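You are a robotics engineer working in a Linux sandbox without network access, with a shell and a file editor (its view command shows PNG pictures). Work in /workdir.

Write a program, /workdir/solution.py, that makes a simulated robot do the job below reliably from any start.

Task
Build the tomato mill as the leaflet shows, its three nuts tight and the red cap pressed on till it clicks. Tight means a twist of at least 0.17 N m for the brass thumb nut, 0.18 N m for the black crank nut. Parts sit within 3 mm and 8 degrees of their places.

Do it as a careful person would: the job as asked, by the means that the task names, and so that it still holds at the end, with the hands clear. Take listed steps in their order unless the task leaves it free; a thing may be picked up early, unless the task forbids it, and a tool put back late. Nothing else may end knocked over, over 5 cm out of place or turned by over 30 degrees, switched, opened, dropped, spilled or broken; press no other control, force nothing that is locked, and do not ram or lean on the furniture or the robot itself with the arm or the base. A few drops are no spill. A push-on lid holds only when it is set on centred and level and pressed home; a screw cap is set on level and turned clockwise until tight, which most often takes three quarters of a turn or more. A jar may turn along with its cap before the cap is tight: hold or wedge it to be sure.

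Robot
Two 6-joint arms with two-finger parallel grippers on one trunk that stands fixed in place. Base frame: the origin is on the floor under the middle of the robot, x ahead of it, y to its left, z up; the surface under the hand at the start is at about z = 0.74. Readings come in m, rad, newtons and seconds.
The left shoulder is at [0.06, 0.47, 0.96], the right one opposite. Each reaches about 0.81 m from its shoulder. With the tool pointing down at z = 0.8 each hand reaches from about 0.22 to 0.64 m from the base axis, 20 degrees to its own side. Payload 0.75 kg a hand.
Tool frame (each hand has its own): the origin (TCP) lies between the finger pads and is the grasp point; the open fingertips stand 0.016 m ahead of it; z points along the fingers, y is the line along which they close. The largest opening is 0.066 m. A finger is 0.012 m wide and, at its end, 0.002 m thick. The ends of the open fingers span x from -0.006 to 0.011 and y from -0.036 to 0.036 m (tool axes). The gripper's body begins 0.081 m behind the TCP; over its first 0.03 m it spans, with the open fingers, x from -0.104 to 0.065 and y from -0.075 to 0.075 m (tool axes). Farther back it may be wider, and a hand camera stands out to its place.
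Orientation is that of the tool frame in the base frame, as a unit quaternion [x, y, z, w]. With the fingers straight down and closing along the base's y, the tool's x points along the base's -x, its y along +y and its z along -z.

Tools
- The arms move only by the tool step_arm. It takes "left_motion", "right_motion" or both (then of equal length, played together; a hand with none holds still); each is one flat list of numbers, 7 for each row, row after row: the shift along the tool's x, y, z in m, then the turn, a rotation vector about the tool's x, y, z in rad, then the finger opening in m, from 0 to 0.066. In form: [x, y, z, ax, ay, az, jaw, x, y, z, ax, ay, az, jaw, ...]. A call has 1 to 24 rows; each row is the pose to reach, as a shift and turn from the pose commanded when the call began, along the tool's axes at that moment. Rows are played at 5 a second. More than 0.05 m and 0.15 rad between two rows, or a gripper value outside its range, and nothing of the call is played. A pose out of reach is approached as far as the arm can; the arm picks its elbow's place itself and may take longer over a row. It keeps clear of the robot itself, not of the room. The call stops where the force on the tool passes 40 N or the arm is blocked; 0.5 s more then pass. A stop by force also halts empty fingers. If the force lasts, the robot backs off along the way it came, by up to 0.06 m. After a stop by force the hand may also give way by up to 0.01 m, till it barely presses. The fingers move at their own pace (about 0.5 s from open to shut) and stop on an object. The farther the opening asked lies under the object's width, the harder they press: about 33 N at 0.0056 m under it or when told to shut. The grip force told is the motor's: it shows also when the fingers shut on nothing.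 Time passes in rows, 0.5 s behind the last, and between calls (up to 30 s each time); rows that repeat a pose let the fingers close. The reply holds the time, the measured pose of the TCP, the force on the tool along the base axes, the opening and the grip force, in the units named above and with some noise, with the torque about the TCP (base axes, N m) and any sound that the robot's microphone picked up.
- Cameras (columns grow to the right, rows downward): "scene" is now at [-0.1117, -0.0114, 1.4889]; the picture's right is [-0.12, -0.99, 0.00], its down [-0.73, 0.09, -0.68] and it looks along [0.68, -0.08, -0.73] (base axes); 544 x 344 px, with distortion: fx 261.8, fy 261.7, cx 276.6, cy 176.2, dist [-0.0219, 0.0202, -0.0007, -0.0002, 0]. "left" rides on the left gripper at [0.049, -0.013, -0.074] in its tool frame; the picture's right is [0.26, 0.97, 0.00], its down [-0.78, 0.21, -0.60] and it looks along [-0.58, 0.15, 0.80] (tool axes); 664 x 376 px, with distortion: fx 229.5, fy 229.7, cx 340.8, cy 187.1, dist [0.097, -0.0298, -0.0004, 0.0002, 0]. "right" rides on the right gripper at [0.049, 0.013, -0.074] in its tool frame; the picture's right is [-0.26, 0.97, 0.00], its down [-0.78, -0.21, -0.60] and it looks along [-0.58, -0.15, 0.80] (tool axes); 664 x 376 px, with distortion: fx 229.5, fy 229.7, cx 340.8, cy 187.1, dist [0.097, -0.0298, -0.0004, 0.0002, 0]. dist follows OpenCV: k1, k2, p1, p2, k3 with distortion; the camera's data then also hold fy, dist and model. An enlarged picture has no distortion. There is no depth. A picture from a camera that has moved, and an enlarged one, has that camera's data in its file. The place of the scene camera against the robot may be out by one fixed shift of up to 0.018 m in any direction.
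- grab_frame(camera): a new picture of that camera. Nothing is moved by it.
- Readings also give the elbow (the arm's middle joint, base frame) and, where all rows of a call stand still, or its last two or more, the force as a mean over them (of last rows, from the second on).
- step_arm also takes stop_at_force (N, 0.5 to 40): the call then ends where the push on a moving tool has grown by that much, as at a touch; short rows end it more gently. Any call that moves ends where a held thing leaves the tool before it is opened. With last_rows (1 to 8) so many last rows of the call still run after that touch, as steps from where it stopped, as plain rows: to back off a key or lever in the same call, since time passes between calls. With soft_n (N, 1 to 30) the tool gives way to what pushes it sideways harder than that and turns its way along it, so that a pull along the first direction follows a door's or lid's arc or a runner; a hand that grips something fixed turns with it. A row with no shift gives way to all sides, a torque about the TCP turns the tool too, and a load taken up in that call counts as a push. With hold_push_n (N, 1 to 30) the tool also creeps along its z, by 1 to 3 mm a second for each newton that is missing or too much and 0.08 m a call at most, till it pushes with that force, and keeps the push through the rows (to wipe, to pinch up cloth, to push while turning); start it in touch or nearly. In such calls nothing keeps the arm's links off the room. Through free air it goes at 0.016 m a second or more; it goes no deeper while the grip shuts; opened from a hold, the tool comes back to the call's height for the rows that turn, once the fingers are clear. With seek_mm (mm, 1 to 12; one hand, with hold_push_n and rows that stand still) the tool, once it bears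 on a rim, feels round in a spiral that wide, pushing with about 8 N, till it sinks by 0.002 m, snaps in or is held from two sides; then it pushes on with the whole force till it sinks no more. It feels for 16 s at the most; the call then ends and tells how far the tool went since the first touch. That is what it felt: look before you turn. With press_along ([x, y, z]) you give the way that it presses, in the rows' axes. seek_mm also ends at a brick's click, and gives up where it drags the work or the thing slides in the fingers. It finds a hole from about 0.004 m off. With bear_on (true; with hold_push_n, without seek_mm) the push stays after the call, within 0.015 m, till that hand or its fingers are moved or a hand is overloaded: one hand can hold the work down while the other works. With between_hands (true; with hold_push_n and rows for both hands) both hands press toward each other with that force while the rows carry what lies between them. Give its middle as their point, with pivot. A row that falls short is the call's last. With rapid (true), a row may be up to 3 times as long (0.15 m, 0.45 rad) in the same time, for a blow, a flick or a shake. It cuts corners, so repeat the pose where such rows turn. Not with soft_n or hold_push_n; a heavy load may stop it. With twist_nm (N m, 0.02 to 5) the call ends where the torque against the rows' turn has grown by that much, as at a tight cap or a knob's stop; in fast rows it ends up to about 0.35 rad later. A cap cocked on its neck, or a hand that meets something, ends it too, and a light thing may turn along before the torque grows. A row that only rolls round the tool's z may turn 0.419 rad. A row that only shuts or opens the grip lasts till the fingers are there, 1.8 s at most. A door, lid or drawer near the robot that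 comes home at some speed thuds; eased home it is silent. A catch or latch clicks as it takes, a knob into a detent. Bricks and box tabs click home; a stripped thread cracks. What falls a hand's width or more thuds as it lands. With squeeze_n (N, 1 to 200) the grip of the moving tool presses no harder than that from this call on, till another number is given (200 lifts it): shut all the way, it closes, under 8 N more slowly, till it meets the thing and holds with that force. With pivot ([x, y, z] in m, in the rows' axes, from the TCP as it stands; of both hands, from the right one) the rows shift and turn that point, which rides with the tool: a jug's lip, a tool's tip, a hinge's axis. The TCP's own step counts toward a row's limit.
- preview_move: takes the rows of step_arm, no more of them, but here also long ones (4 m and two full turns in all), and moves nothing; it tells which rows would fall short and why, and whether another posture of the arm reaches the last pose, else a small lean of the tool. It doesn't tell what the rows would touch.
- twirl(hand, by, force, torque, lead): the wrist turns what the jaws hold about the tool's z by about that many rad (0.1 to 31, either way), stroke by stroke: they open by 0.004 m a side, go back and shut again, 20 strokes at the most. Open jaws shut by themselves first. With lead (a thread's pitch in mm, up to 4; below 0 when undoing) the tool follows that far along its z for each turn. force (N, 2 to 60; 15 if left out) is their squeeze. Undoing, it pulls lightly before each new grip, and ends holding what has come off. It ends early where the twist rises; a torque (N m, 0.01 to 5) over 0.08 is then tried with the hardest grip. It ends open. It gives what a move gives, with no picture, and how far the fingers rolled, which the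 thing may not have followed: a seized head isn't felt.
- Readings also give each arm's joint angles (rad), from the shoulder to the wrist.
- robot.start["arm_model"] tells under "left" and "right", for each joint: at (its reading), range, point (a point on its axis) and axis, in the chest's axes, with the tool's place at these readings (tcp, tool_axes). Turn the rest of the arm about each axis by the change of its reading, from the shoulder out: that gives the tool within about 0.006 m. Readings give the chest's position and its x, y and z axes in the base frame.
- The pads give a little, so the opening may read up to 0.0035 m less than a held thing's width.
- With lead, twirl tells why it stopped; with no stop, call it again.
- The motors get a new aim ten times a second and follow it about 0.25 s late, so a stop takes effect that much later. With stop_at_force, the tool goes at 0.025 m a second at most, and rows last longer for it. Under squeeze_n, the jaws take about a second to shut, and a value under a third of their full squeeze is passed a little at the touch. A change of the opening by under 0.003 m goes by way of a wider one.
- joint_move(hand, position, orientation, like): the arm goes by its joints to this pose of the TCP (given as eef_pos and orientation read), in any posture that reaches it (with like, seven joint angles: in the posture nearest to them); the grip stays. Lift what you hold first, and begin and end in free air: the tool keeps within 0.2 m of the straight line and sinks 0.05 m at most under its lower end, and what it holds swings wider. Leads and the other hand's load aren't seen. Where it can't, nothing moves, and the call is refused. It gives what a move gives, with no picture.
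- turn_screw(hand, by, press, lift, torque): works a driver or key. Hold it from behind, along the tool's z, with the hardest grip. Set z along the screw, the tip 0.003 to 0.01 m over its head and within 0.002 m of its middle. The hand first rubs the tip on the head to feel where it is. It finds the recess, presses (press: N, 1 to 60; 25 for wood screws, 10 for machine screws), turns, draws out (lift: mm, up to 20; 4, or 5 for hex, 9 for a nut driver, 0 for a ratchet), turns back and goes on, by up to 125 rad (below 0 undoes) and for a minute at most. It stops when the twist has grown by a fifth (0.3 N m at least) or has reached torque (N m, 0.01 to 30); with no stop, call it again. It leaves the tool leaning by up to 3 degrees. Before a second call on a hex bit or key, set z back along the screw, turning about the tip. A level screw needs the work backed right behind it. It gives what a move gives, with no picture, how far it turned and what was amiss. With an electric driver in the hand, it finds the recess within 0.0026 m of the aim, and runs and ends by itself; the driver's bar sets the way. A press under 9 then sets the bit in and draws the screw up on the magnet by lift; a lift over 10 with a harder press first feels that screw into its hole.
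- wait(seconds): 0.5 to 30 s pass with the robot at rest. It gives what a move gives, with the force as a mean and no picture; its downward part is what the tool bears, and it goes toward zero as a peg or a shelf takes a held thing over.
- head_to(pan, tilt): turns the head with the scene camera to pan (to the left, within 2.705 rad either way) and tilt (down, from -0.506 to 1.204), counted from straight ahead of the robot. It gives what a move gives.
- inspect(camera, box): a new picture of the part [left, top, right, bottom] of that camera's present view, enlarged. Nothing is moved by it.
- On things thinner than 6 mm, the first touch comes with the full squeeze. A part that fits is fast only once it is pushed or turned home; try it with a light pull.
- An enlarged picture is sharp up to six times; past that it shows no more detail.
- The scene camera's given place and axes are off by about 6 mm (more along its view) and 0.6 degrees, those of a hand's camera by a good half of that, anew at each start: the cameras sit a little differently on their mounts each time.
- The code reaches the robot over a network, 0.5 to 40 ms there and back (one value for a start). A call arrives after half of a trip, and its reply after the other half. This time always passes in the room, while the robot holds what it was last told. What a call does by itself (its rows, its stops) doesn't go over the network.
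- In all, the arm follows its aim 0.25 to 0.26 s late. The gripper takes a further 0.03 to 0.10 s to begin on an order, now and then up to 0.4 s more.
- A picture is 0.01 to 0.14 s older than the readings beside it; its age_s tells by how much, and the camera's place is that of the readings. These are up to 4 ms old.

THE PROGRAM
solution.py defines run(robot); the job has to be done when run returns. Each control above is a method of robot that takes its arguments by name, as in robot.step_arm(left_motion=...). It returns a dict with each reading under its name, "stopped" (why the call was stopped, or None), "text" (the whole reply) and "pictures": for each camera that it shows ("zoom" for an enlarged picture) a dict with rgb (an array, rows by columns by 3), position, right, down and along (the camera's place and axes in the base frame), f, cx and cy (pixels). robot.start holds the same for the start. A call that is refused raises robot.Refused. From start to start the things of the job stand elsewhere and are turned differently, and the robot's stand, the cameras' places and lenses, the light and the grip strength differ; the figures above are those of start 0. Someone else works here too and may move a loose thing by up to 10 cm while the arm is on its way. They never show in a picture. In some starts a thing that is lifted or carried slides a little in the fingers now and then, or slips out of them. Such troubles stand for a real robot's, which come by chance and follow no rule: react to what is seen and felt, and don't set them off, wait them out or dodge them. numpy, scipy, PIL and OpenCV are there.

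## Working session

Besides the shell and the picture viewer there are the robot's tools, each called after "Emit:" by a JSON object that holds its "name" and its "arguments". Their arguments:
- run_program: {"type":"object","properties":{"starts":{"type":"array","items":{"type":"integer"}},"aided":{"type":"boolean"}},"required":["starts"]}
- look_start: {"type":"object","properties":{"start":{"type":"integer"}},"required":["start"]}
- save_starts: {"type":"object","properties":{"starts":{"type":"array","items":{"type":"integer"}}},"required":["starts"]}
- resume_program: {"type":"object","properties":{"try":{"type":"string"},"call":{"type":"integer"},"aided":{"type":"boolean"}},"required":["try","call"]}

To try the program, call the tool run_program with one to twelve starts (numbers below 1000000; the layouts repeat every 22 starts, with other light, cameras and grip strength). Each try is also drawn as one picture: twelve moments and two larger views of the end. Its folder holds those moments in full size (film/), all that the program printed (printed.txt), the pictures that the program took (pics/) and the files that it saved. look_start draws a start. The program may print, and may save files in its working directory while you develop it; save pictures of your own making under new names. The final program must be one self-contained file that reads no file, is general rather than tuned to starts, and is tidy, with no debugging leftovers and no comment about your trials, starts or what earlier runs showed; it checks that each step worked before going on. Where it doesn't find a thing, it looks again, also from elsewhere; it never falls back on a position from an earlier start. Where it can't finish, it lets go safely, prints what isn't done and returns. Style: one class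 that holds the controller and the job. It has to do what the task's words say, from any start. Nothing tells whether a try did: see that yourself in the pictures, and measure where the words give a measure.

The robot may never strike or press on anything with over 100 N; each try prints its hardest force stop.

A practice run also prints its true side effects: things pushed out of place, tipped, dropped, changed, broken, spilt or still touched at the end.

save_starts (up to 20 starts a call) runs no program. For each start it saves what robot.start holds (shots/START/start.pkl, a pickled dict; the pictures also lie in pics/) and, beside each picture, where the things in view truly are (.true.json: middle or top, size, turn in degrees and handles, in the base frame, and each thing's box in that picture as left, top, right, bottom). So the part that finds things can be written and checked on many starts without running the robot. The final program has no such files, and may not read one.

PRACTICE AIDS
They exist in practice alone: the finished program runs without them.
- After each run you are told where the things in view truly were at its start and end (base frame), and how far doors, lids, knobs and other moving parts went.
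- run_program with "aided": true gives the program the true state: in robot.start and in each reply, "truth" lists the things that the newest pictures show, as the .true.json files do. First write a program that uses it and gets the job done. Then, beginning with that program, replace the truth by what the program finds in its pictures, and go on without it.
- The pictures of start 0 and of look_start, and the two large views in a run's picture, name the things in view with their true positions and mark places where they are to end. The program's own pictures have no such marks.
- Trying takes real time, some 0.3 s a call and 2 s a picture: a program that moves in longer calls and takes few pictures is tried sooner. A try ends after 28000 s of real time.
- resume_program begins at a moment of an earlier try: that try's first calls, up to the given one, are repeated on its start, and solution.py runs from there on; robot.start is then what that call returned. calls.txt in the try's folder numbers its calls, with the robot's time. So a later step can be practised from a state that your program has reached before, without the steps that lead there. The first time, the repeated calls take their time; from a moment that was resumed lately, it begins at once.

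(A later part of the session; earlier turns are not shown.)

```bash
cd /workdir; cat src/m_job.py src/e_tables.py
```

```text
    # ------------------------------------------------------------ the job

    def move_aside(self, part, site):
        """Moves a part to a better place on the table, if there is a way to."""
        _, plan, spot = self.choose_spot(part, site)
        if plan:
            part.visited.append(part.pose[:3, 3])
            self.pick(part, plan.hand, plan.grasp)
            self.put_down(plan.hand, spot, plan.grasp.opening)
        return plan is not None

    def drag_stand(self, site):
        """Pulls the stand some way toward a site by one of its posts."""
        stand = self.parts['stand']
        hand, grasp, by = self.choose_drag(site)
        self.park(OTHER[hand])
        self.take_hold(stand, hand, grasp)
        post = apply(stand.pose @ grasp.pose, PADS)
        moved = self.haul(hand, by)
        self.set_jaw(hand, grasp.opening)
        # The far post stays about where it was.
        lever_arm = 2 * (post - stand.pose[:3, 3])
        turn = wrap(heading(lever_arm + moved) - heading(lever_arm))
        self.lay(stand, nudged(stand.pose, np.r_[moved, 0, 0, turn], post), 8)
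        self.withdraw(hand)
        if not self.observe(self.snap(hand), stand):
            raise Astray(stand, 'is not where it was pulled to')

    def handy(self, part, site):
        plan = self.mounting(part, part.pose, site)
        return plan is not None and plan.cost < 8

    def share_out(self, site):
        """Settles who turns the black nut; the crank will point to the other hand. Gives the site so turned."""
        stand, (one, two) = self.parts['stand'], (part for part in self.parts.values() if part.kind == 'brass')
        self.worker = min(SIDE, key=lambda hand: max(norm((site[:3, 3] - shoulder(hand))[:2]), 0.54)
                          + 0.001 * norm(self.parts['black nut'].pose[:3, 3] - shoulder(hand)))
        if site[1, 0] * SIDE[self.worker] < 0:
            site, stand.pose = site @ spin(np.pi), stand.pose @ spin(np.pi)
        # Each stud gets the brass nut that lies nearer to its side.
        if (one.pose - two.pose)[1, 3] * site[1, 0] < 0:
            one.pose, two.pose, one.slot, two.slot = two.pose, one.pose, two.slot, one.slot
        return site

    def make_room(self, site):
        """Moves aside what lies in the stand's way to a site, or could not be mounted from where it lies."""
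        loose = [part for part in self.lying() if part.kind != 'stand']
        for _ in range(3):
            loose = [part for part in loose if self.in_the_way(part, site) or not self.handy(part, site)]
            for part in sorted(loose, key=lambda part: not self.in_the_way(part, site)):
                if len(part.visited) < 3:
                    self.move_aside(part, site)

    def lay_out(self):
        """Brings the stand within the arms' reach, and each part to where it can be mounted from."""
        stand = self.parts['stand']
        site = self.share_out(self.choose_site())
        for drags in range(10):
            off = max(norm((stand.pose - site) @ [s * STUD * MM, 0, 0, 1]) for s in (1, -1))
            if workability(stand.pose) > 0.002 and off < 0.02 + 0.01 * drags:
                self.make_room(self.share_out(stand.pose))
                stand.mounted = True
                return
            if not drags or any(self.in_the_way(part, site) for part in self.lying() if part is not stand):
                self.make_room(site)
            self.drag_stand(site)
        raise Trouble('the stand does not come within reach')

    def fetch(self, part):
        """Takes a part in a grasp that it can be mounted with, by way of the table if need be."""
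        site = self.parts['stand'].pose
        for moves in range(4):
            plan = self.mounting(part, part.pose, site)
            if plan and (plan.cost < 10 or moves):
                self.pick(part, plan.hand, plan.grasp)
                return plan
            if not self.move_aside(part, site):
                break
        raise Trouble('there is no way to bring the %s to the mill' % part.name)

    def fit_nut(self, part):
        """Screws on a nut, or goes on with that; against the black one the other hand holds the crank by its pin."""
        crank = self.parts['crank']
        if not part.mounted:
            part.fitter = self.fetch(part).hand
        hand, other = part.fitter, OTHER[part.fitter]
        place = self.seat(part)[:3, 3] + NUT_GRASP * Z
        q = self.reachable(hand, pointing(hand, place))
        hold, rolls = self.choose_hold(hand, q) if part.kind == 'black' else (None, ROLLS[[0, -1]])
        first = pointing(hand, place, roll=SIDE[hand] * (rolls[0] + 0.15))
        if part.mounted:
            self.park(other)
            self.set_jaw(hand, NUT_OPENING)
            self.travel(hand, backed(first))
            self.observe_mill(self.snap(hand))
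            self.glide(hand, self.over_nut(hand, part), 0.005)
        else:
            self.insert(hand, self.approach(hand, spin(heading((inv(self.seat(part)) @ first @ part.in_hand)[:3, 0]))))
        if hold:
            self.take_hold(crank, other, hold)
        holding = self.tool(other)
        if not part.mounted:
            self.start_nut(hand, rolls)
        self.screw(part, hand, rolls)
        if hold:
            self.settle(other, holding, 4)
            self.set_jaw(other, hold.opening)
            self.withdraw(other)
            self.move_group([crank], np.zeros(6), spread(0.3, 0.3, 0.5, 1, 1.5, 2))
        self.withdraw(hand)

    def mount(self, part):
        """Puts a part into its place and makes sure that it is there."""
        if part.kind in ('brass', 'black'):
            self.fit_nut(part)
        else:
            plan = self.fetch(part)
            self.insert(plan.hand, self.approach(plan.hand, plan.turn))
            if part.kind == 'cap' and not self.press(plan.hand):
                raise Trouble('the cap does not click')
            self.release(plan.hand, plan.grasp.opening)
            self.withdraw(plan.hand)
        if not self.sits(part):
            raise Trouble('the %s does not sit in its place' % part.name)

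    def crank_angle(self):
        return wrap(heading(self.parts['crank'].pose[:3, 0]) - heading(self.parts['stand'].pose[:3, 0]), np.pi)

    def align_crank(self):
        """Turns the crank by its grip till it lies along the bridge again."""
        grip = self.parts['grip']
        for _ in range(5):
            if abs(self.crank_angle()) < 0.06:
                return
            turn = np.r_[0, 0, 0, 0, 0, np.clip(-self.crank_angle(), -0.35, 0.35)]
            goal = nudged(grip.pose, turn, self.parts['crank'].pose[:3, 3])
            plan = self.transfer(grip, grip.pose, goal, False, self.obstacles(grip))
            if plan is None:
                break
            self.park(OTHER[plan.hand])
            self.take_hold(grip, plan.hand, plan.grasp)
            goal = shift((goal - grip.pose)[:3, 3]) @ self.tool(plan.hand)
            self.glide(plan.hand, goal, 0.003)
            self.settle(plan.hand, goal, 4)
            self.set_jaw(plan.hand, plan.grasp.opening)
            self.move_group(self.groups()[1][0], turn, CRANK_TURN / 10)
            self.withdraw(plan.hand)
            self.observe_mill(self.snap(plan.hand))
        raise Trouble('the crank does not come to lie along the bridge')

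    def back_off(self, hand):
        """Brings a hand into free air; what it still carries goes back onto the table."""
        arm = self.arms[hand]
        part = arm.held
        if np.abs(arm.q - PARKED).max() < 0.1:
            return
        self.relax(hand)
        if part and arm.opening > 0.001:
            if norm((part.pose - self.seat(part))[:2, 3]) < 0.02 and self.parts[SEATS[part.name].support].mounted:
                rise = SEATS[part.name].clear * MM - self.height(part)
                self.glide(hand, shift(max(rise, 0) * Z) @ self.tool(hand), 0.005)
            self.park(OTHER[hand])
            self.put_down(hand, self.choose_rest(hand), arm.opening + 0.018)
        else:
            if part:
                part.hand, part.pose, arm.held = None, None, None
            self.set_jaw(hand, arm.opening + 0.015 * (arm.jaw == 0))
            if self.clearance(hand, [arm.q], arm.opening, self.obstacles())[0] < 0.03:
                self.withdraw(hand)

    def persist(self, step, *args):
        """Does a step; after a trouble the hands get clear, what is lost is found, and the step begins anew."""
        astray = None
        for attempt in range(5):
            try:
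                if attempt:
                    for hand in sorted(SIDE, key=lambda hand: bool(self.arms[hand].held)):
                        self.back_off(hand)
                for part in self.parts.values():
                    if part.pose is None or part is astray:
                        self.regain(part)
                return step(*args)
            except Trouble as trouble:
                print('Trouble:', trouble)
                astray, last = getattr(trouble, 'part', None), trouble
        raise last

    def build(self):
        self.survey()
        self.persist(self.lay_out)
        for name in SEATS:
            self.persist(self.mount, self.parts[name])
        self.persist(self.align_crank)
        for hand in SIDE:
            self.park(hand)
# ---------------------------------------------------------------- what is known beforehand

PARTS = {'stand': 'stand', 'bowl': 'bowl', 'hopper': 'hopper', 'sieve': 'sieve', 'rotor': 'rotor',
         'bridge': 'bridge', 'first brass nut': 'brass', 'second brass nut': 'brass', 'crank': 'crank',
         'black nut': 'black', 'grip': 'grip', 'cap': 'cap'}

# turn: the angle after which a part looks the same again, 0 for a round one; weight in N.
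Kind = namedtuple('Kind', 'radius half_width height middle turn weight colour')
KINDS = {
    'stand': Kind(0.122, 0.068, 0.158, 0.0, np.pi, 0.0, 'green'),
    'bowl': Kind(0.061, 0.061, 0.052, 0.0, 0.0, 2.0, 'red'),
    'hopper': Kind(0.107, 0.074, 0.066, 0.0, np.pi, 2.0, 'grey'),
    'sieve': Kind(0.047, 0.047, 0.020, 0.0, 0.0, 0.7, 'grey'),
    'rotor': Kind(0.045, 0.045, 0.092, 0.0, np.pi / 2, 0.8, 'grey'),
    'bridge': Kind(0.107, 0.014, 0.010, 0.0, np.pi, 1.0, 'green'),
    'crank': Kind(0.041, 0.011, 0.055, 0.028, 2 * np.pi, 0.5, 'green'),
    'grip': Kind(0.013, 0.013, 0.036, 0.0, 0.0, 0.1, 'brown'),
    'brass': Kind(0.013, 0.013, 0.013, 0.0, 0.0, 0.2, 'yellow'),
    'black': Kind(0.014, 0.014, 0.014, 0.0, 0.0, 0.1, 'black'),
    'cap': Kind(0.009, 0.009, 0.014, 0.0, 0.0, 0.05, 'red'),
}

# Ranges of redness, blueness and brightness, as logarithms against the table's wood.
COLOURS = {
    'green': ((-9, -0.25), (-9, 9), (-9, 9)),
    'red': ((0.36, 9), (-0.05, 9), (-9, 9)),
    'yellow': ((-0.1, 0.4), (-9, -0.38), (-9, 9)),
    'grey': ((-0.25, -0.02), (0.09, 9), (-0.9, 0.15)),
    'brown': ((0.1, 0.6), (-0.4, 0.2), (-9, -0.85)),
    'black': ((-0.25, 0.08), (0.05, 9), (-9, -0.65)),
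    'white': ((-0.25, -0.04), (0.12, 9), (-0.35, 9)),
}
TABLE_AREA = np.array([[0.19, -0.72], [0.76, 0.68]])

# An arm's errors: joint offsets, joint flex per N m, shifts of its base and its tip, and a local rest.
ERROR_GROUPS = (6, 12, 15, 18)
ARM_DOUBT = np.diag(np.r_[np.radians([1, 1, 1, 2.5, 2.5, 2.5]), np.radians([0, 0.15, 0.3, 0.6, 0.6, 0]), [2 * MM] * 6,
                          [1.0 * MM] * 3, np.radians([0.18] * 3)] ** 2)
POSTURE_SCALE = np.array([1.0, 1.0, 1.0, 0.7, 0.7, 0.4])
HEAD_DOUBT = spread(10, 10, 10, 0.7, 0.7, 0.7)

# How far beyond a joint's reading its aim must lie: per N m of load, at rest, and against the friction.
DRIVE = np.array([[-13, 0, 5], [-3, 0, 11], [-3, 0, 8], [-10, 0, 3], [-10, 0, 4], [-20, 0, 5]]) * 1e-3
DRIVE_DOUBT = np.array([[0, 1, 2], [1, 3, 3], [1, 3, 3], [3, 1, 2], [3, 2, 2], [0, 1, 2]]) * 1e-3
DRIVE_DRIFT = np.diag([0, 0.3e-3, 0.2e-3]) ** 2
DRIVE_NOISE = np.array([1.0, 1.2, 1.2, 3.0, 3.0, 2.0]) * 1e-3
FINE = np.array([0.3 * MM, 0.3 * MM, 0.6 * MM, 0.007, 0.007, 0.006])

# Where the right hand looks over the table from (the left one mirrors it): place, tilt, roll, lean.
SURVEY = [((0.28, -0.40, 1.03), 0.35, -0.4, 0.3), ((0.50, -0.36, 1.06), 0.1, -1.9, 0.0),
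          ((0.56, -0.21, 1.08), 0.5, -2.6, 0.0), ((0.40, -0.20, 1.04), -0.1, -0.6, -0.4),
          ((0.32, -0.08, 1.04), 0.05, 0.9, 0.0), ((0.46, -0.04, 1.07), 0.5, 2.3, 0.2),
          ((0.34, -0.24, 1.06), 0.1, 0.3, 0.3)]
PARKED = np.array([-0.05, -0.55, 2.1, 0.0, 1.55, 0.0])


SHAPE_DOUBT = spread(0.2, 0.2, 0.3, 0.2, 0.2, 0.2)
HELD_DOUBTS = [spread(0.7, 0.4, 0.5, 0.4, 0.6, 0.4), spread(2, 0.6, 2, 3, 5, 2), spread(6, 1, 6, 8, 15, 5)]
MILL_SLIP, CRANK_TURN = spread(4, 4, 0, 0, 0, 2.5), spread(0, 0, 0, 0, 0, 9)
PADS = np.array([0, 0, 9 * MM])
LEAST_SHARE, LEAST_SCORE = 0.5, 0.35
TOUCH, LEAD, WAIST_LEAD = 4.0, 0.011, 0.095
PITCH, TIGHT = 1.0 * MM, 0.26
ROLLS, NUT_OPENING, NUT_GRASP = np.linspace(-2.7, 2.7, 19), 0.038, 0.0205
RAISED = np.array([0, -0.08, 1.46, 0, 1.6, 0])

# Where each part goes, in mm: the part that it is placed by and its place on that one; the heights above that
# place at which it is clear of the mill, first meets something and counts as in; the points that have to mate.
Seat = namedtuple('Seat', 'support place clear entry floor points')
CENTRE, HOLES = [(0, 0, 0)], np.array([(STUD, 0, 0), (-STUD, 0, 0)])
SEATS = {
    'bowl': Seat('stand', (0, 0, 13), 50, 5, 2.5, CENTRE),
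    'hopper': Seat('stand', (0, 0, 71.9), 60, 22.8, 3, HOLES + (0, 0, 63.3)),
    'sieve': Seat('hopper', (0, 0, 2.9), 85, 9, 2.5, CENTRE),
    'rotor': Seat('sieve', (0, 0, 4.3), 85, 16, 2.5, CENTRE),
    'bridge': Seat('stand', (0, 0, 138.1), 55, 19.9, 3, HOLES),
    'first brass nut': Seat('stand', (STUD, 0, 147.7), 35, 10.3, 8.3, CENTRE),
    'second brass nut': Seat('stand', (-STUD, 0, 147.7), 35, 10.3, 8.3, CENTRE),
    'crank': Seat('rotor', (0, 0, 71.9), 45, 20.1, 2.5, CENTRE),
    'black nut': Seat('rotor', (0, 0, 80.7), 35, 11.3, 9.3, CENTRE),
    'grip': Seat('crank', (PIN, 0, 8.8), 65, 46.1, 2.5, CENTRE),
    'cap': Seat('crank', (PIN, 0, 45.6), 30, 9.3, 7.5, CENTRE),
}


def built_place(name):
    """Where a part belongs in the stand's frame, with the crank along its x."""
    return np.array(SEATS[name].place) * MM + built_place(SEATS[name].support) if name in SEATS else np.zeros(3)


def workability(sites):
    """The reach that is to spare, for one or many poses of the stand.

    Each nut needs one arm straight above it, and the other arm has to get at the crank."""
    ranges = np.array([[norm((sites @ [x * MM, 0, 0, 1])[..., :2] - shoulder(hand)[:2]) for hand in SIDE]
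                       for x in (0, STUD, -STUD)])
    return np.minimum(0.552 - ranges.min(axis=1).max(axis=0), 0.70 - ranges[0].max(axis=0))
```

```bash
cd /workdir; cat src/h_look.py src/f_find.py
```

```text
    # ------------------------------------------------------------ looking

    def middle(self, part):
        return middle_of(part.kind, part.pose)

    def screens_for(self, picture, part):
        """The picture's screens and the parts that may stand between its camera and this part."""
        eye, found = picture.eye[:3, 3], list(picture.screens)
        for other in self.parts.values():
            if other is not part and other.pose is not None and gap_to_line(
                    self.middle(other), eye, self.middle(part)) < girth(part.kind) + girth(other.kind):
                found.append((other.shape, other.pose))
        return found

    def observe(self, picture, part, slips=(0,)):
        """Measures a part in a picture and refines the estimate; None if too little of it can show.

        slips: covariances, from the likeliest on, of what may have happened to the part unseen."""
        pivot = self.middle(part)
        H = self.sensitivity(picture, pivot, part)
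        bodies, screens = [(part.shape, part.pose)], self.screens_for(picture, part)
        prior, enough = H @ self.covariance @ H.T + SHAPE_DOUBT, 14
        if np.trace(prior[:3, :3]) > (2.5 * MM) ** 2 or len(slips) > 1:
            enough = np.clip(0.25 * len(outline(picture, bodies, margin=-2000)[0]), 10, 60)
        if len(outline(picture, bodies, screens)[0]) < enough:
            return None
        prior += depth_doubt(part.kind, pivot - picture.eye[:3, 3])
        priors = [prior + H[:, part.slot] @ (slip + np.zeros((6, 6))) @ H[:, part.slot].T for slip in slips]
        fits = [match(picture, bodies, pivot, prior, screens) for prior in priors]
        i = np.argmax([merit(*pair) for pair in zip(fits, priors)] - 0.03 * np.arange(len(fits)))
        if fits[i].share < LEAST_SHARE or surprise(fits[i], priors[i]) > 30:
            return False
        self.covariance[part.slot, part.slot] += slips[i]
        self.absorb(H, priors[i], fits[i])
        return True

    def observe_all(self, picture):
        for part in sorted(self.lying(), key=lambda part: -KINDS[part.kind].radius):
            self.observe(picture, part)

    def groups(self):
        """The parts of the mill that may slide as one, and those that may turn as one, with their doubts."""
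        mill = [part for part in self.lying() if part.mounted]
        turning = [part for part in mill if part.kind in ('rotor', 'crank', 'black', 'grip', 'cap')]
        return [(parts, doubt) for parts, doubt in ((mill, MILL_SLIP), (turning, CRANK_TURN)) if parts]

    def move_group(self, parts, move, doubt):
        """Notes a common move of parts, about the first one's origin, and the doubt about it."""
        origin, G = parts[0].pose[:3, 3], np.zeros((len(self.covariance), 6))
        for part in parts:
            part.pose = nudged(part.pose, move, origin)
            G[part.slot] = lever(origin, part.pose[:3, 3])
        self.covariance += G @ doubt @ G.T

    def jostle(self):
        """Allows for the little that a touch may have moved the mill and turned its crank."""
        for parts, doubt in self.groups():
            self.move_group(parts, np.zeros(6), doubt / 50)

    def track(self, picture, parts, doubt):
        """Lets a group of parts follow a larger move, if a picture shows that they have made one."""
        bodies, names = [(part.shape, part.pose) for part in parts], [part.name for part in parts]
        screens = picture.screens + [(part.shape, part.pose) for part in self.parts.values()
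                                     if part.name not in names and part.pose is not None and (part.hand or part.mounted)]
        seen = outline(picture, bodies, screens)[0]
        if len(seen) < 80:
            return
        pivot = seen.mean(axis=0)
        H = self.sensitivity(picture, pivot, parts[0])
        A, prior = H[:, parts[0].slot], H @ self.covariance @ H.T + 4 * SHAPE_DOUBT
        still, wide = merit(match(picture, bodies, pivot, prior, screens, 1), prior), prior + A @ doubt @ A.T
        if still < 0.72:
            moved = match(picture, bodies, pivot, wide, screens)
            if merit(moved, wide) > max(still + 0.08, LEAST_SHARE):
                self.move_group(parts, doubt @ A.T @ np.linalg.solve(wide, moved.move), doubt / 10)

    def observe_mill(self, picture):
        for parts, doubt in self.groups():
            self.track(picture, parts, doubt)
        for part in self.lying():
            if part.mounted:
                self.observe(picture, part)

    def lock_on(self, picture):
        """Matches all parts as one, for a camera whose place is known only roughly."""
        pivot = on_plane(picture, picture.centre, TABLE)
        H = self.sensitivity(picture, pivot)
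        prior, bodies = H @ self.covariance @ H.T + HEAD_DOUBT, [(part.shape, part.pose) for part in self.lying()]
        eye, fits = picture.eye, []
        for roll in (-0.09, -0.045, 0, 0.045, 0.09):
            turn = np.r_[0, 0, 0, roll * eye[:3, 2]]
            for score, by in slide(picture, [(shape, nudged(T, turn, pivot)) for shape, T in bodies], 90,
                                   picture.screens, 2):
                fits.append((score, turn + np.r_[eye[:3, :2] @ by * norm(pivot - eye[:3, 3]) / picture.f, 0, 0, 0]))
        fits = [fit([picture], bodies, pivot, prior, picture.screens, (20, 12, 8, 6, 4, 3), start)
                for _, start in sorted(fits, key=lambda pair: -pair[0])[:5]]
        found = max(fits, key=lambda found: found.share * found.count ** 0.3, default=None)
        if found and found.share > 0.3:
            blunt = np.linalg.inv(np.linalg.inv(found.information) + spread(3, 3, 3, 0.7, 0.7, 0.7))
            self.absorb(H, prior, found._replace(information=blunt))
            return True
        return False

    def find_mount(self, hand, pictures):
        """Measures where a hand's camera sits against its fingers."""
        mount, bodies = camera_mount(hand), [(fingers(self.arms[hand].opening), np.eye(4))]
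        for picture in pictures:
            picture.eye = mount
        prior, pivot = spread(3, 3, 3, 0.3, 0.3, 0.3), mount[:3, 3]
        starts = [np.r_[mount[:3, :3] @ np.r_[by * 0.09 / picture.f, depth], 0, 0, 0]
                  for picture in pictures[:3] for _, by in slide(picture, bodies, 25, count=1)
                  for depth in (-0.005, 0, 0.005)]
        best = max((fit(pictures, bodies, pivot, prior, (), (8, 6, 4, 3, 2), start) for start in starts),
                   key=lambda found: found.share)
        self.arms[hand].mount = inv(nudged(np.eye(4), best.move, pivot)) @ mount
        return best.share

    def tie(self, part, support, doubt):
        """Lets a part share the errors of the part that it sits on."""
        A = lever(support.pose[:3, 3], part.pose[:3, 3])
        self.covariance[part.slot] = A @ self.covariance[support.slot]
        self.covariance[:, part.slot] = self.covariance[:, support.slot] @ A.T
        self.covariance[part.slot, part.slot] += doubt

    def lay(self, part, T, doubt):
        """Notes that a part stands on the table at about the pose T, give or take doubt (mm)."""
        part.pose = pose(rot_z(heading(T[:3, 0])), [*T[:2, 3], TABLE])
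        self.forget(part.slot, spread(doubt, doubt, 0.2, 0.1, 0.1, min(doubt, 4) if KINDS[part.kind].turn else 0.1))

    def sorted_out(self, picture):
        """The picture sorted by colour, with the known parts struck out."""
        picture.screens += [(part.shape, part.pose) for part in self.lying()]
        sort_colours(picture)
        return picture

    def scan_table(self):
        """Enlarged head pictures that cover the table."""
        self.read(self.robot.head_to(pan=0.0, tilt=0.87))
        self.overview = self.snap('scene')
        return [self.sorted_out(self.snap('scene', np.array([0.47, y, TABLE]), 0.22)) for y in (0.36, 0.0, -0.38)]

    def discover(self, part, pictures):
        """Searches colour-sorted pictures for a part and takes it into the estimate."""
        found = spot(pictures, part.kind)
        if found is None or found[2] < LEAST_SCORE:
            return False
        self.lay(part, found[0], 30)
        for picture in pictures:
            picture.unexplained &= ~covered(picture, [(part.shape, part.pose)])
        H = self.sensitivity(found[1], self.middle(part), part)
        self.absorb(H, H @ self.covariance @ H.T + SHAPE_DOUBT,
                    Fit(np.zeros(6), np.linalg.inv(spread(3, 3, 3, 2, 2, 2)), 1, 1))
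        return True

    def survey(self):
        """Finds the parts with the head, then learns both arms' errors by looking at them from all over."""
        for hand in SIDE:
            self.follow(hand, [self.arms[hand].q, PARKED])
        tiles = self.scan_table()
        for part in sorted(self.parts.values(), key=lambda part: -KINDS[part.kind].radius):
            self.discover(part, tiles)
        pictures = []
        for hand, arm in self.arms.items():
            seen = []
            for place, *angles in SURVEY:
                self.follow(hand, [arm.q, self.joints(hand, pointing(hand, place * np.array([1, SIDE[hand], 1]), *angles))])
                seen.append(self.snap(hand))
            self.follow(hand, [arm.q, PARKED])
            self.find_mount(hand, seen)
            locked = 0
            for picture in (seen[i] for i in (6, 3, 4, 5, 2, 1, 0)):
                locked += locked < 3 and self.lock_on(self.placed(picture))
                if locked:
                    self.observe_all(picture)
            pictures += seen
            self.loosen(hand)
        # A second pass, from the first one's result, is free of its errors of linearisation.
        for arm in self.arms.values():
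            self.forget(arm.slot, np.diag(np.diag(ARM_DOUBT) * np.r_[[0.1] * 6, [1] * 18]))
        for part in self.lying():
            self.lay(part, part.pose, 3)
        for picture in pictures:
            self.observe_all(picture)
        sort_colours(self.placed(self.overview))
        self.furniture.append(leaflet_block(self.overview))

    def close_up(self, hand, part, margin=0.012):
        return self.snap(hand, self.middle(part), girth(part.kind) + margin)

    def look_at(self, hand, part, margin=0.012):
        """Measures a part in an enlarged picture of a hand's camera."""
        return self.observe(self.close_up(hand, part, margin), part)

    def search_views(self):
        """Pictures to search in: those of the head, then those of each hand from all over the table."""
        for hand in SIDE:
            self.park(hand)
        yield self.scan_table()
        for hand in SIDE:
            for place, *angles in SURVEY[1:]:
                self.travel(hand, pointing(hand, place * np.array([1, SIDE[hand], 1]), *angles))
                yield [self.sorted_out(self.snap(hand))]
            self.park(hand)

    def regain(self, part):
        """Finds a part again, anywhere on the table; one that is not there may still be on the mill."""
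        last, part.pose = part.pose, None
        if any(self.discover(part, pictures) for pictures in self.search_views()):
            part.mounted = False
        elif part.mounted:
            part.pose = last
        else:
            raise Trouble('the %s is nowhere to be seen' % part.name)
# ---------------------------------------------------------------- finding things on the table

def ground(picture, stride=1):
    """The point of the table's plane behind each pixel."""
    v, u = np.indices(picture.size[::-1])[:, ::stride, ::stride]
    return on_plane(picture, np.dstack([u, v]), TABLE)


def over_table(P):
    return np.all((P[..., :2] > TABLE_AREA[0]) & (P[..., :2] < TABLE_AREA[1]), axis=-1)


def covered(picture, bodies):
    """The pixels in and right beside the bodies."""
    P = ground(picture, 3)
    mask = np.zeros(P.shape[:2], bool)
    for shape, T in bodies:
        mask |= hidden(shape, apply(inv(T), P.reshape(-1, 3) - MM * Z), apply(inv(T), picture.eye[:3, 3]),
                       -MM).reshape(mask.shape)
    mask = cv2.dilate(mask.astype(np.uint8), np.ones((3, 3), np.uint8))
    return cv2.resize(mask, None, fx=3, fy=3, interpolation=cv2.INTER_NEAREST)[:picture.size[1], :picture.size[0]] > 0


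def sort_colours(picture):
    """Gives a picture a mask for each colour, and one of the table's pixels that nothing known explains."""
    picture.unexplained = over_table(ground(picture)) & ~covered(picture, picture.screens)
    log = np.log(cv2.GaussianBlur(picture.rgb.astype(np.float32), (0, 0), 1.0) + 8)
    log -= np.median(log[picture.unexplained], axis=0) if picture.unexplained.any() else 0
    tints = (log[..., 0] - log[..., 1], log[..., 2] - log[..., 1], log[..., 1])
    picture.colours = {name: np.all([(low < tint) & (tint < high) for tint, (low, high) in zip(tints, ranges)], axis=0)
                       for name, ranges in COLOURS.items()}


def patches(pictures, kind):
    """Places where a part's colour gathers, the strongest first."""
    found = []
    for picture in pictures:
        scale = picture.f / project(picture, on_plane(picture, picture.size / 2, TABLE))[1]
        mask = (picture.colours[kind.colour] & picture.unexplained).astype(np.float32)
        width = max(1.5, 0.22 * kind.radius * scale)
        density, around = (cv2.GaussianBlur(cv2.pyrDown(mask), (0, 0), k * width) for k in (1, 2.5))
        density -= around * (2.0 if kind.radius < 0.02 else 0.0)
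        for v, u in np.argwhere((density > 0.025) & (density >= cv2.dilate(density, np.ones((5, 5), np.uint8)))):
            uv = 2.0 * np.array([u, v])
            room = min(*uv, *(picture.size - uv)) / (kind.radius * scale + 10)
            found.append((density[v, u] * min(room, 1), picture, on_plane(picture, uv, TABLE + 0.015)))
    return sorted(found, key=lambda patch: -patch[0])


def sweep(picture, shape, kind, point, rest):
    """The best pose near a point, and its score, for a part that lies on the table in the given way."""
    period = kind.turn if rest[2, 2] > 0.99 else 2 * np.pi
    best = 0.0, None
    reach = int((0.6 * kind.radius + 0.5 * min(kind.height, 0.05) + 0.006) * picture.f / project(picture, point)[1])
    for yaw in np.arange(0, period, 0.12 if kind.radius > 0.1 else 0.2) if period else [0.0]:
        T = shift([*point[:2], TABLE]) @ spin(yaw) @ rest @ shift(-kind.middle * X)
        for score, by in slide(picture, [(shape, T)], min(reach, 120), picture.screens, 1):
            if score > best[0]:
                middle = np.r_[point[:2], TABLE + kind.height / 3]
                best = score, shift(on_plane(picture, project(picture, middle)[0] + by, middle[2]) - middle) @ T
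    return best


def spot(pictures, name, rest=np.eye(4)):
    """Looks for a kind of part in colour-sorted pictures; gives its pose, the picture and a score, or None."""
    shape, kind = SHAPES[name], KINDS[name]
    tried, best = [], None
    for _, picture, point in patches(pictures, kind):
        if len(tried) == 10 or any(norm(point - other) < 0.4 * kind.radius + 0.004 for other in tried):
            continue
        tried.append(point)
        T = sweep(picture, shape, kind, point, rest)[1]
        if T is None:
            continue
        for prior in spread(8, 8, 0.3, 0.3, 0.3, 6), spread(3, 3, 0.3, 0.3, 0.3, 3):
            T = max((nudged(T, np.r_[0, 0, 0, 0, 0, a]) for a in np.arange(-16, 17) * 0.035 if kind.turn or not a),
                    key=lambda turned: agreement(picture, [(shape, turned)], picture.screens))
            T = nudged(T, match(picture, [(shape, T)], T[:3, 3], prior, picture.screens, 1).move)
        score = agreement(picture, [(shape, T)], picture.screens)
        whole = len(outline(picture, [(shape, T)], margin=-1000)[0])
        score *= min(1.0, 1.3 * len(outline(picture, [(shape, T)], picture.screens)[0]) / max(whole, 1))
        if best is None or score > best[2]:
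            best = T, picture, score
        if score > 0.5:
            break
    return best


def leaflet_block(picture):
    """The standing leaflet as an obstacle: a slab behind the lower edge of the white patch at the back."""
    P = ground(picture)
    white = picture.colours['white'] & (P[..., 0] > 0.62) & (P[..., 0] < 1.1) & (np.abs(P[..., 1]) < 0.75)
    white = cv2.morphologyEx(white.astype(np.uint8), cv2.MORPH_CLOSE, np.ones((5, 5), np.uint8))
    count, labels, stats, _ = cv2.connectedComponentsWithStats(cv2.morphologyEx(white, cv2.MORPH_OPEN, np.ones((7, 7))))
    ends = np.array([[0.71, -0.7], [0.71, 0.7]])
    if count > 1:
        sheet = labels == 1 + stats[1:, cv2.CC_STAT_AREA].argmax()
        hull = cv2.convexHull(P[sheet][:, :2].astype(np.float32))[:, 0]
        hull = cv2.approxPolyDP(hull, 0.012, True)[:, 0]
        sides = [np.array(side) for side in zip(hull, np.roll(hull, 1, axis=0)) if abs(side[0][1] - side[1][1]) > 0.2]
        ends = min(sides, key=lambda side: side[:, 0].mean(), default=ends)
    along = unit(ends[1] - ends[0])
    ends = ends + np.outer([-0.02, 0.02], along)
    corners = np.vstack([ends - [0.005, 0], ends + [0.1, 0]]) / MM
    return block(np.vstack([at_height(corners, TABLE / MM), at_height(corners + [50, 0], TABLE / MM + 280)]))
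```

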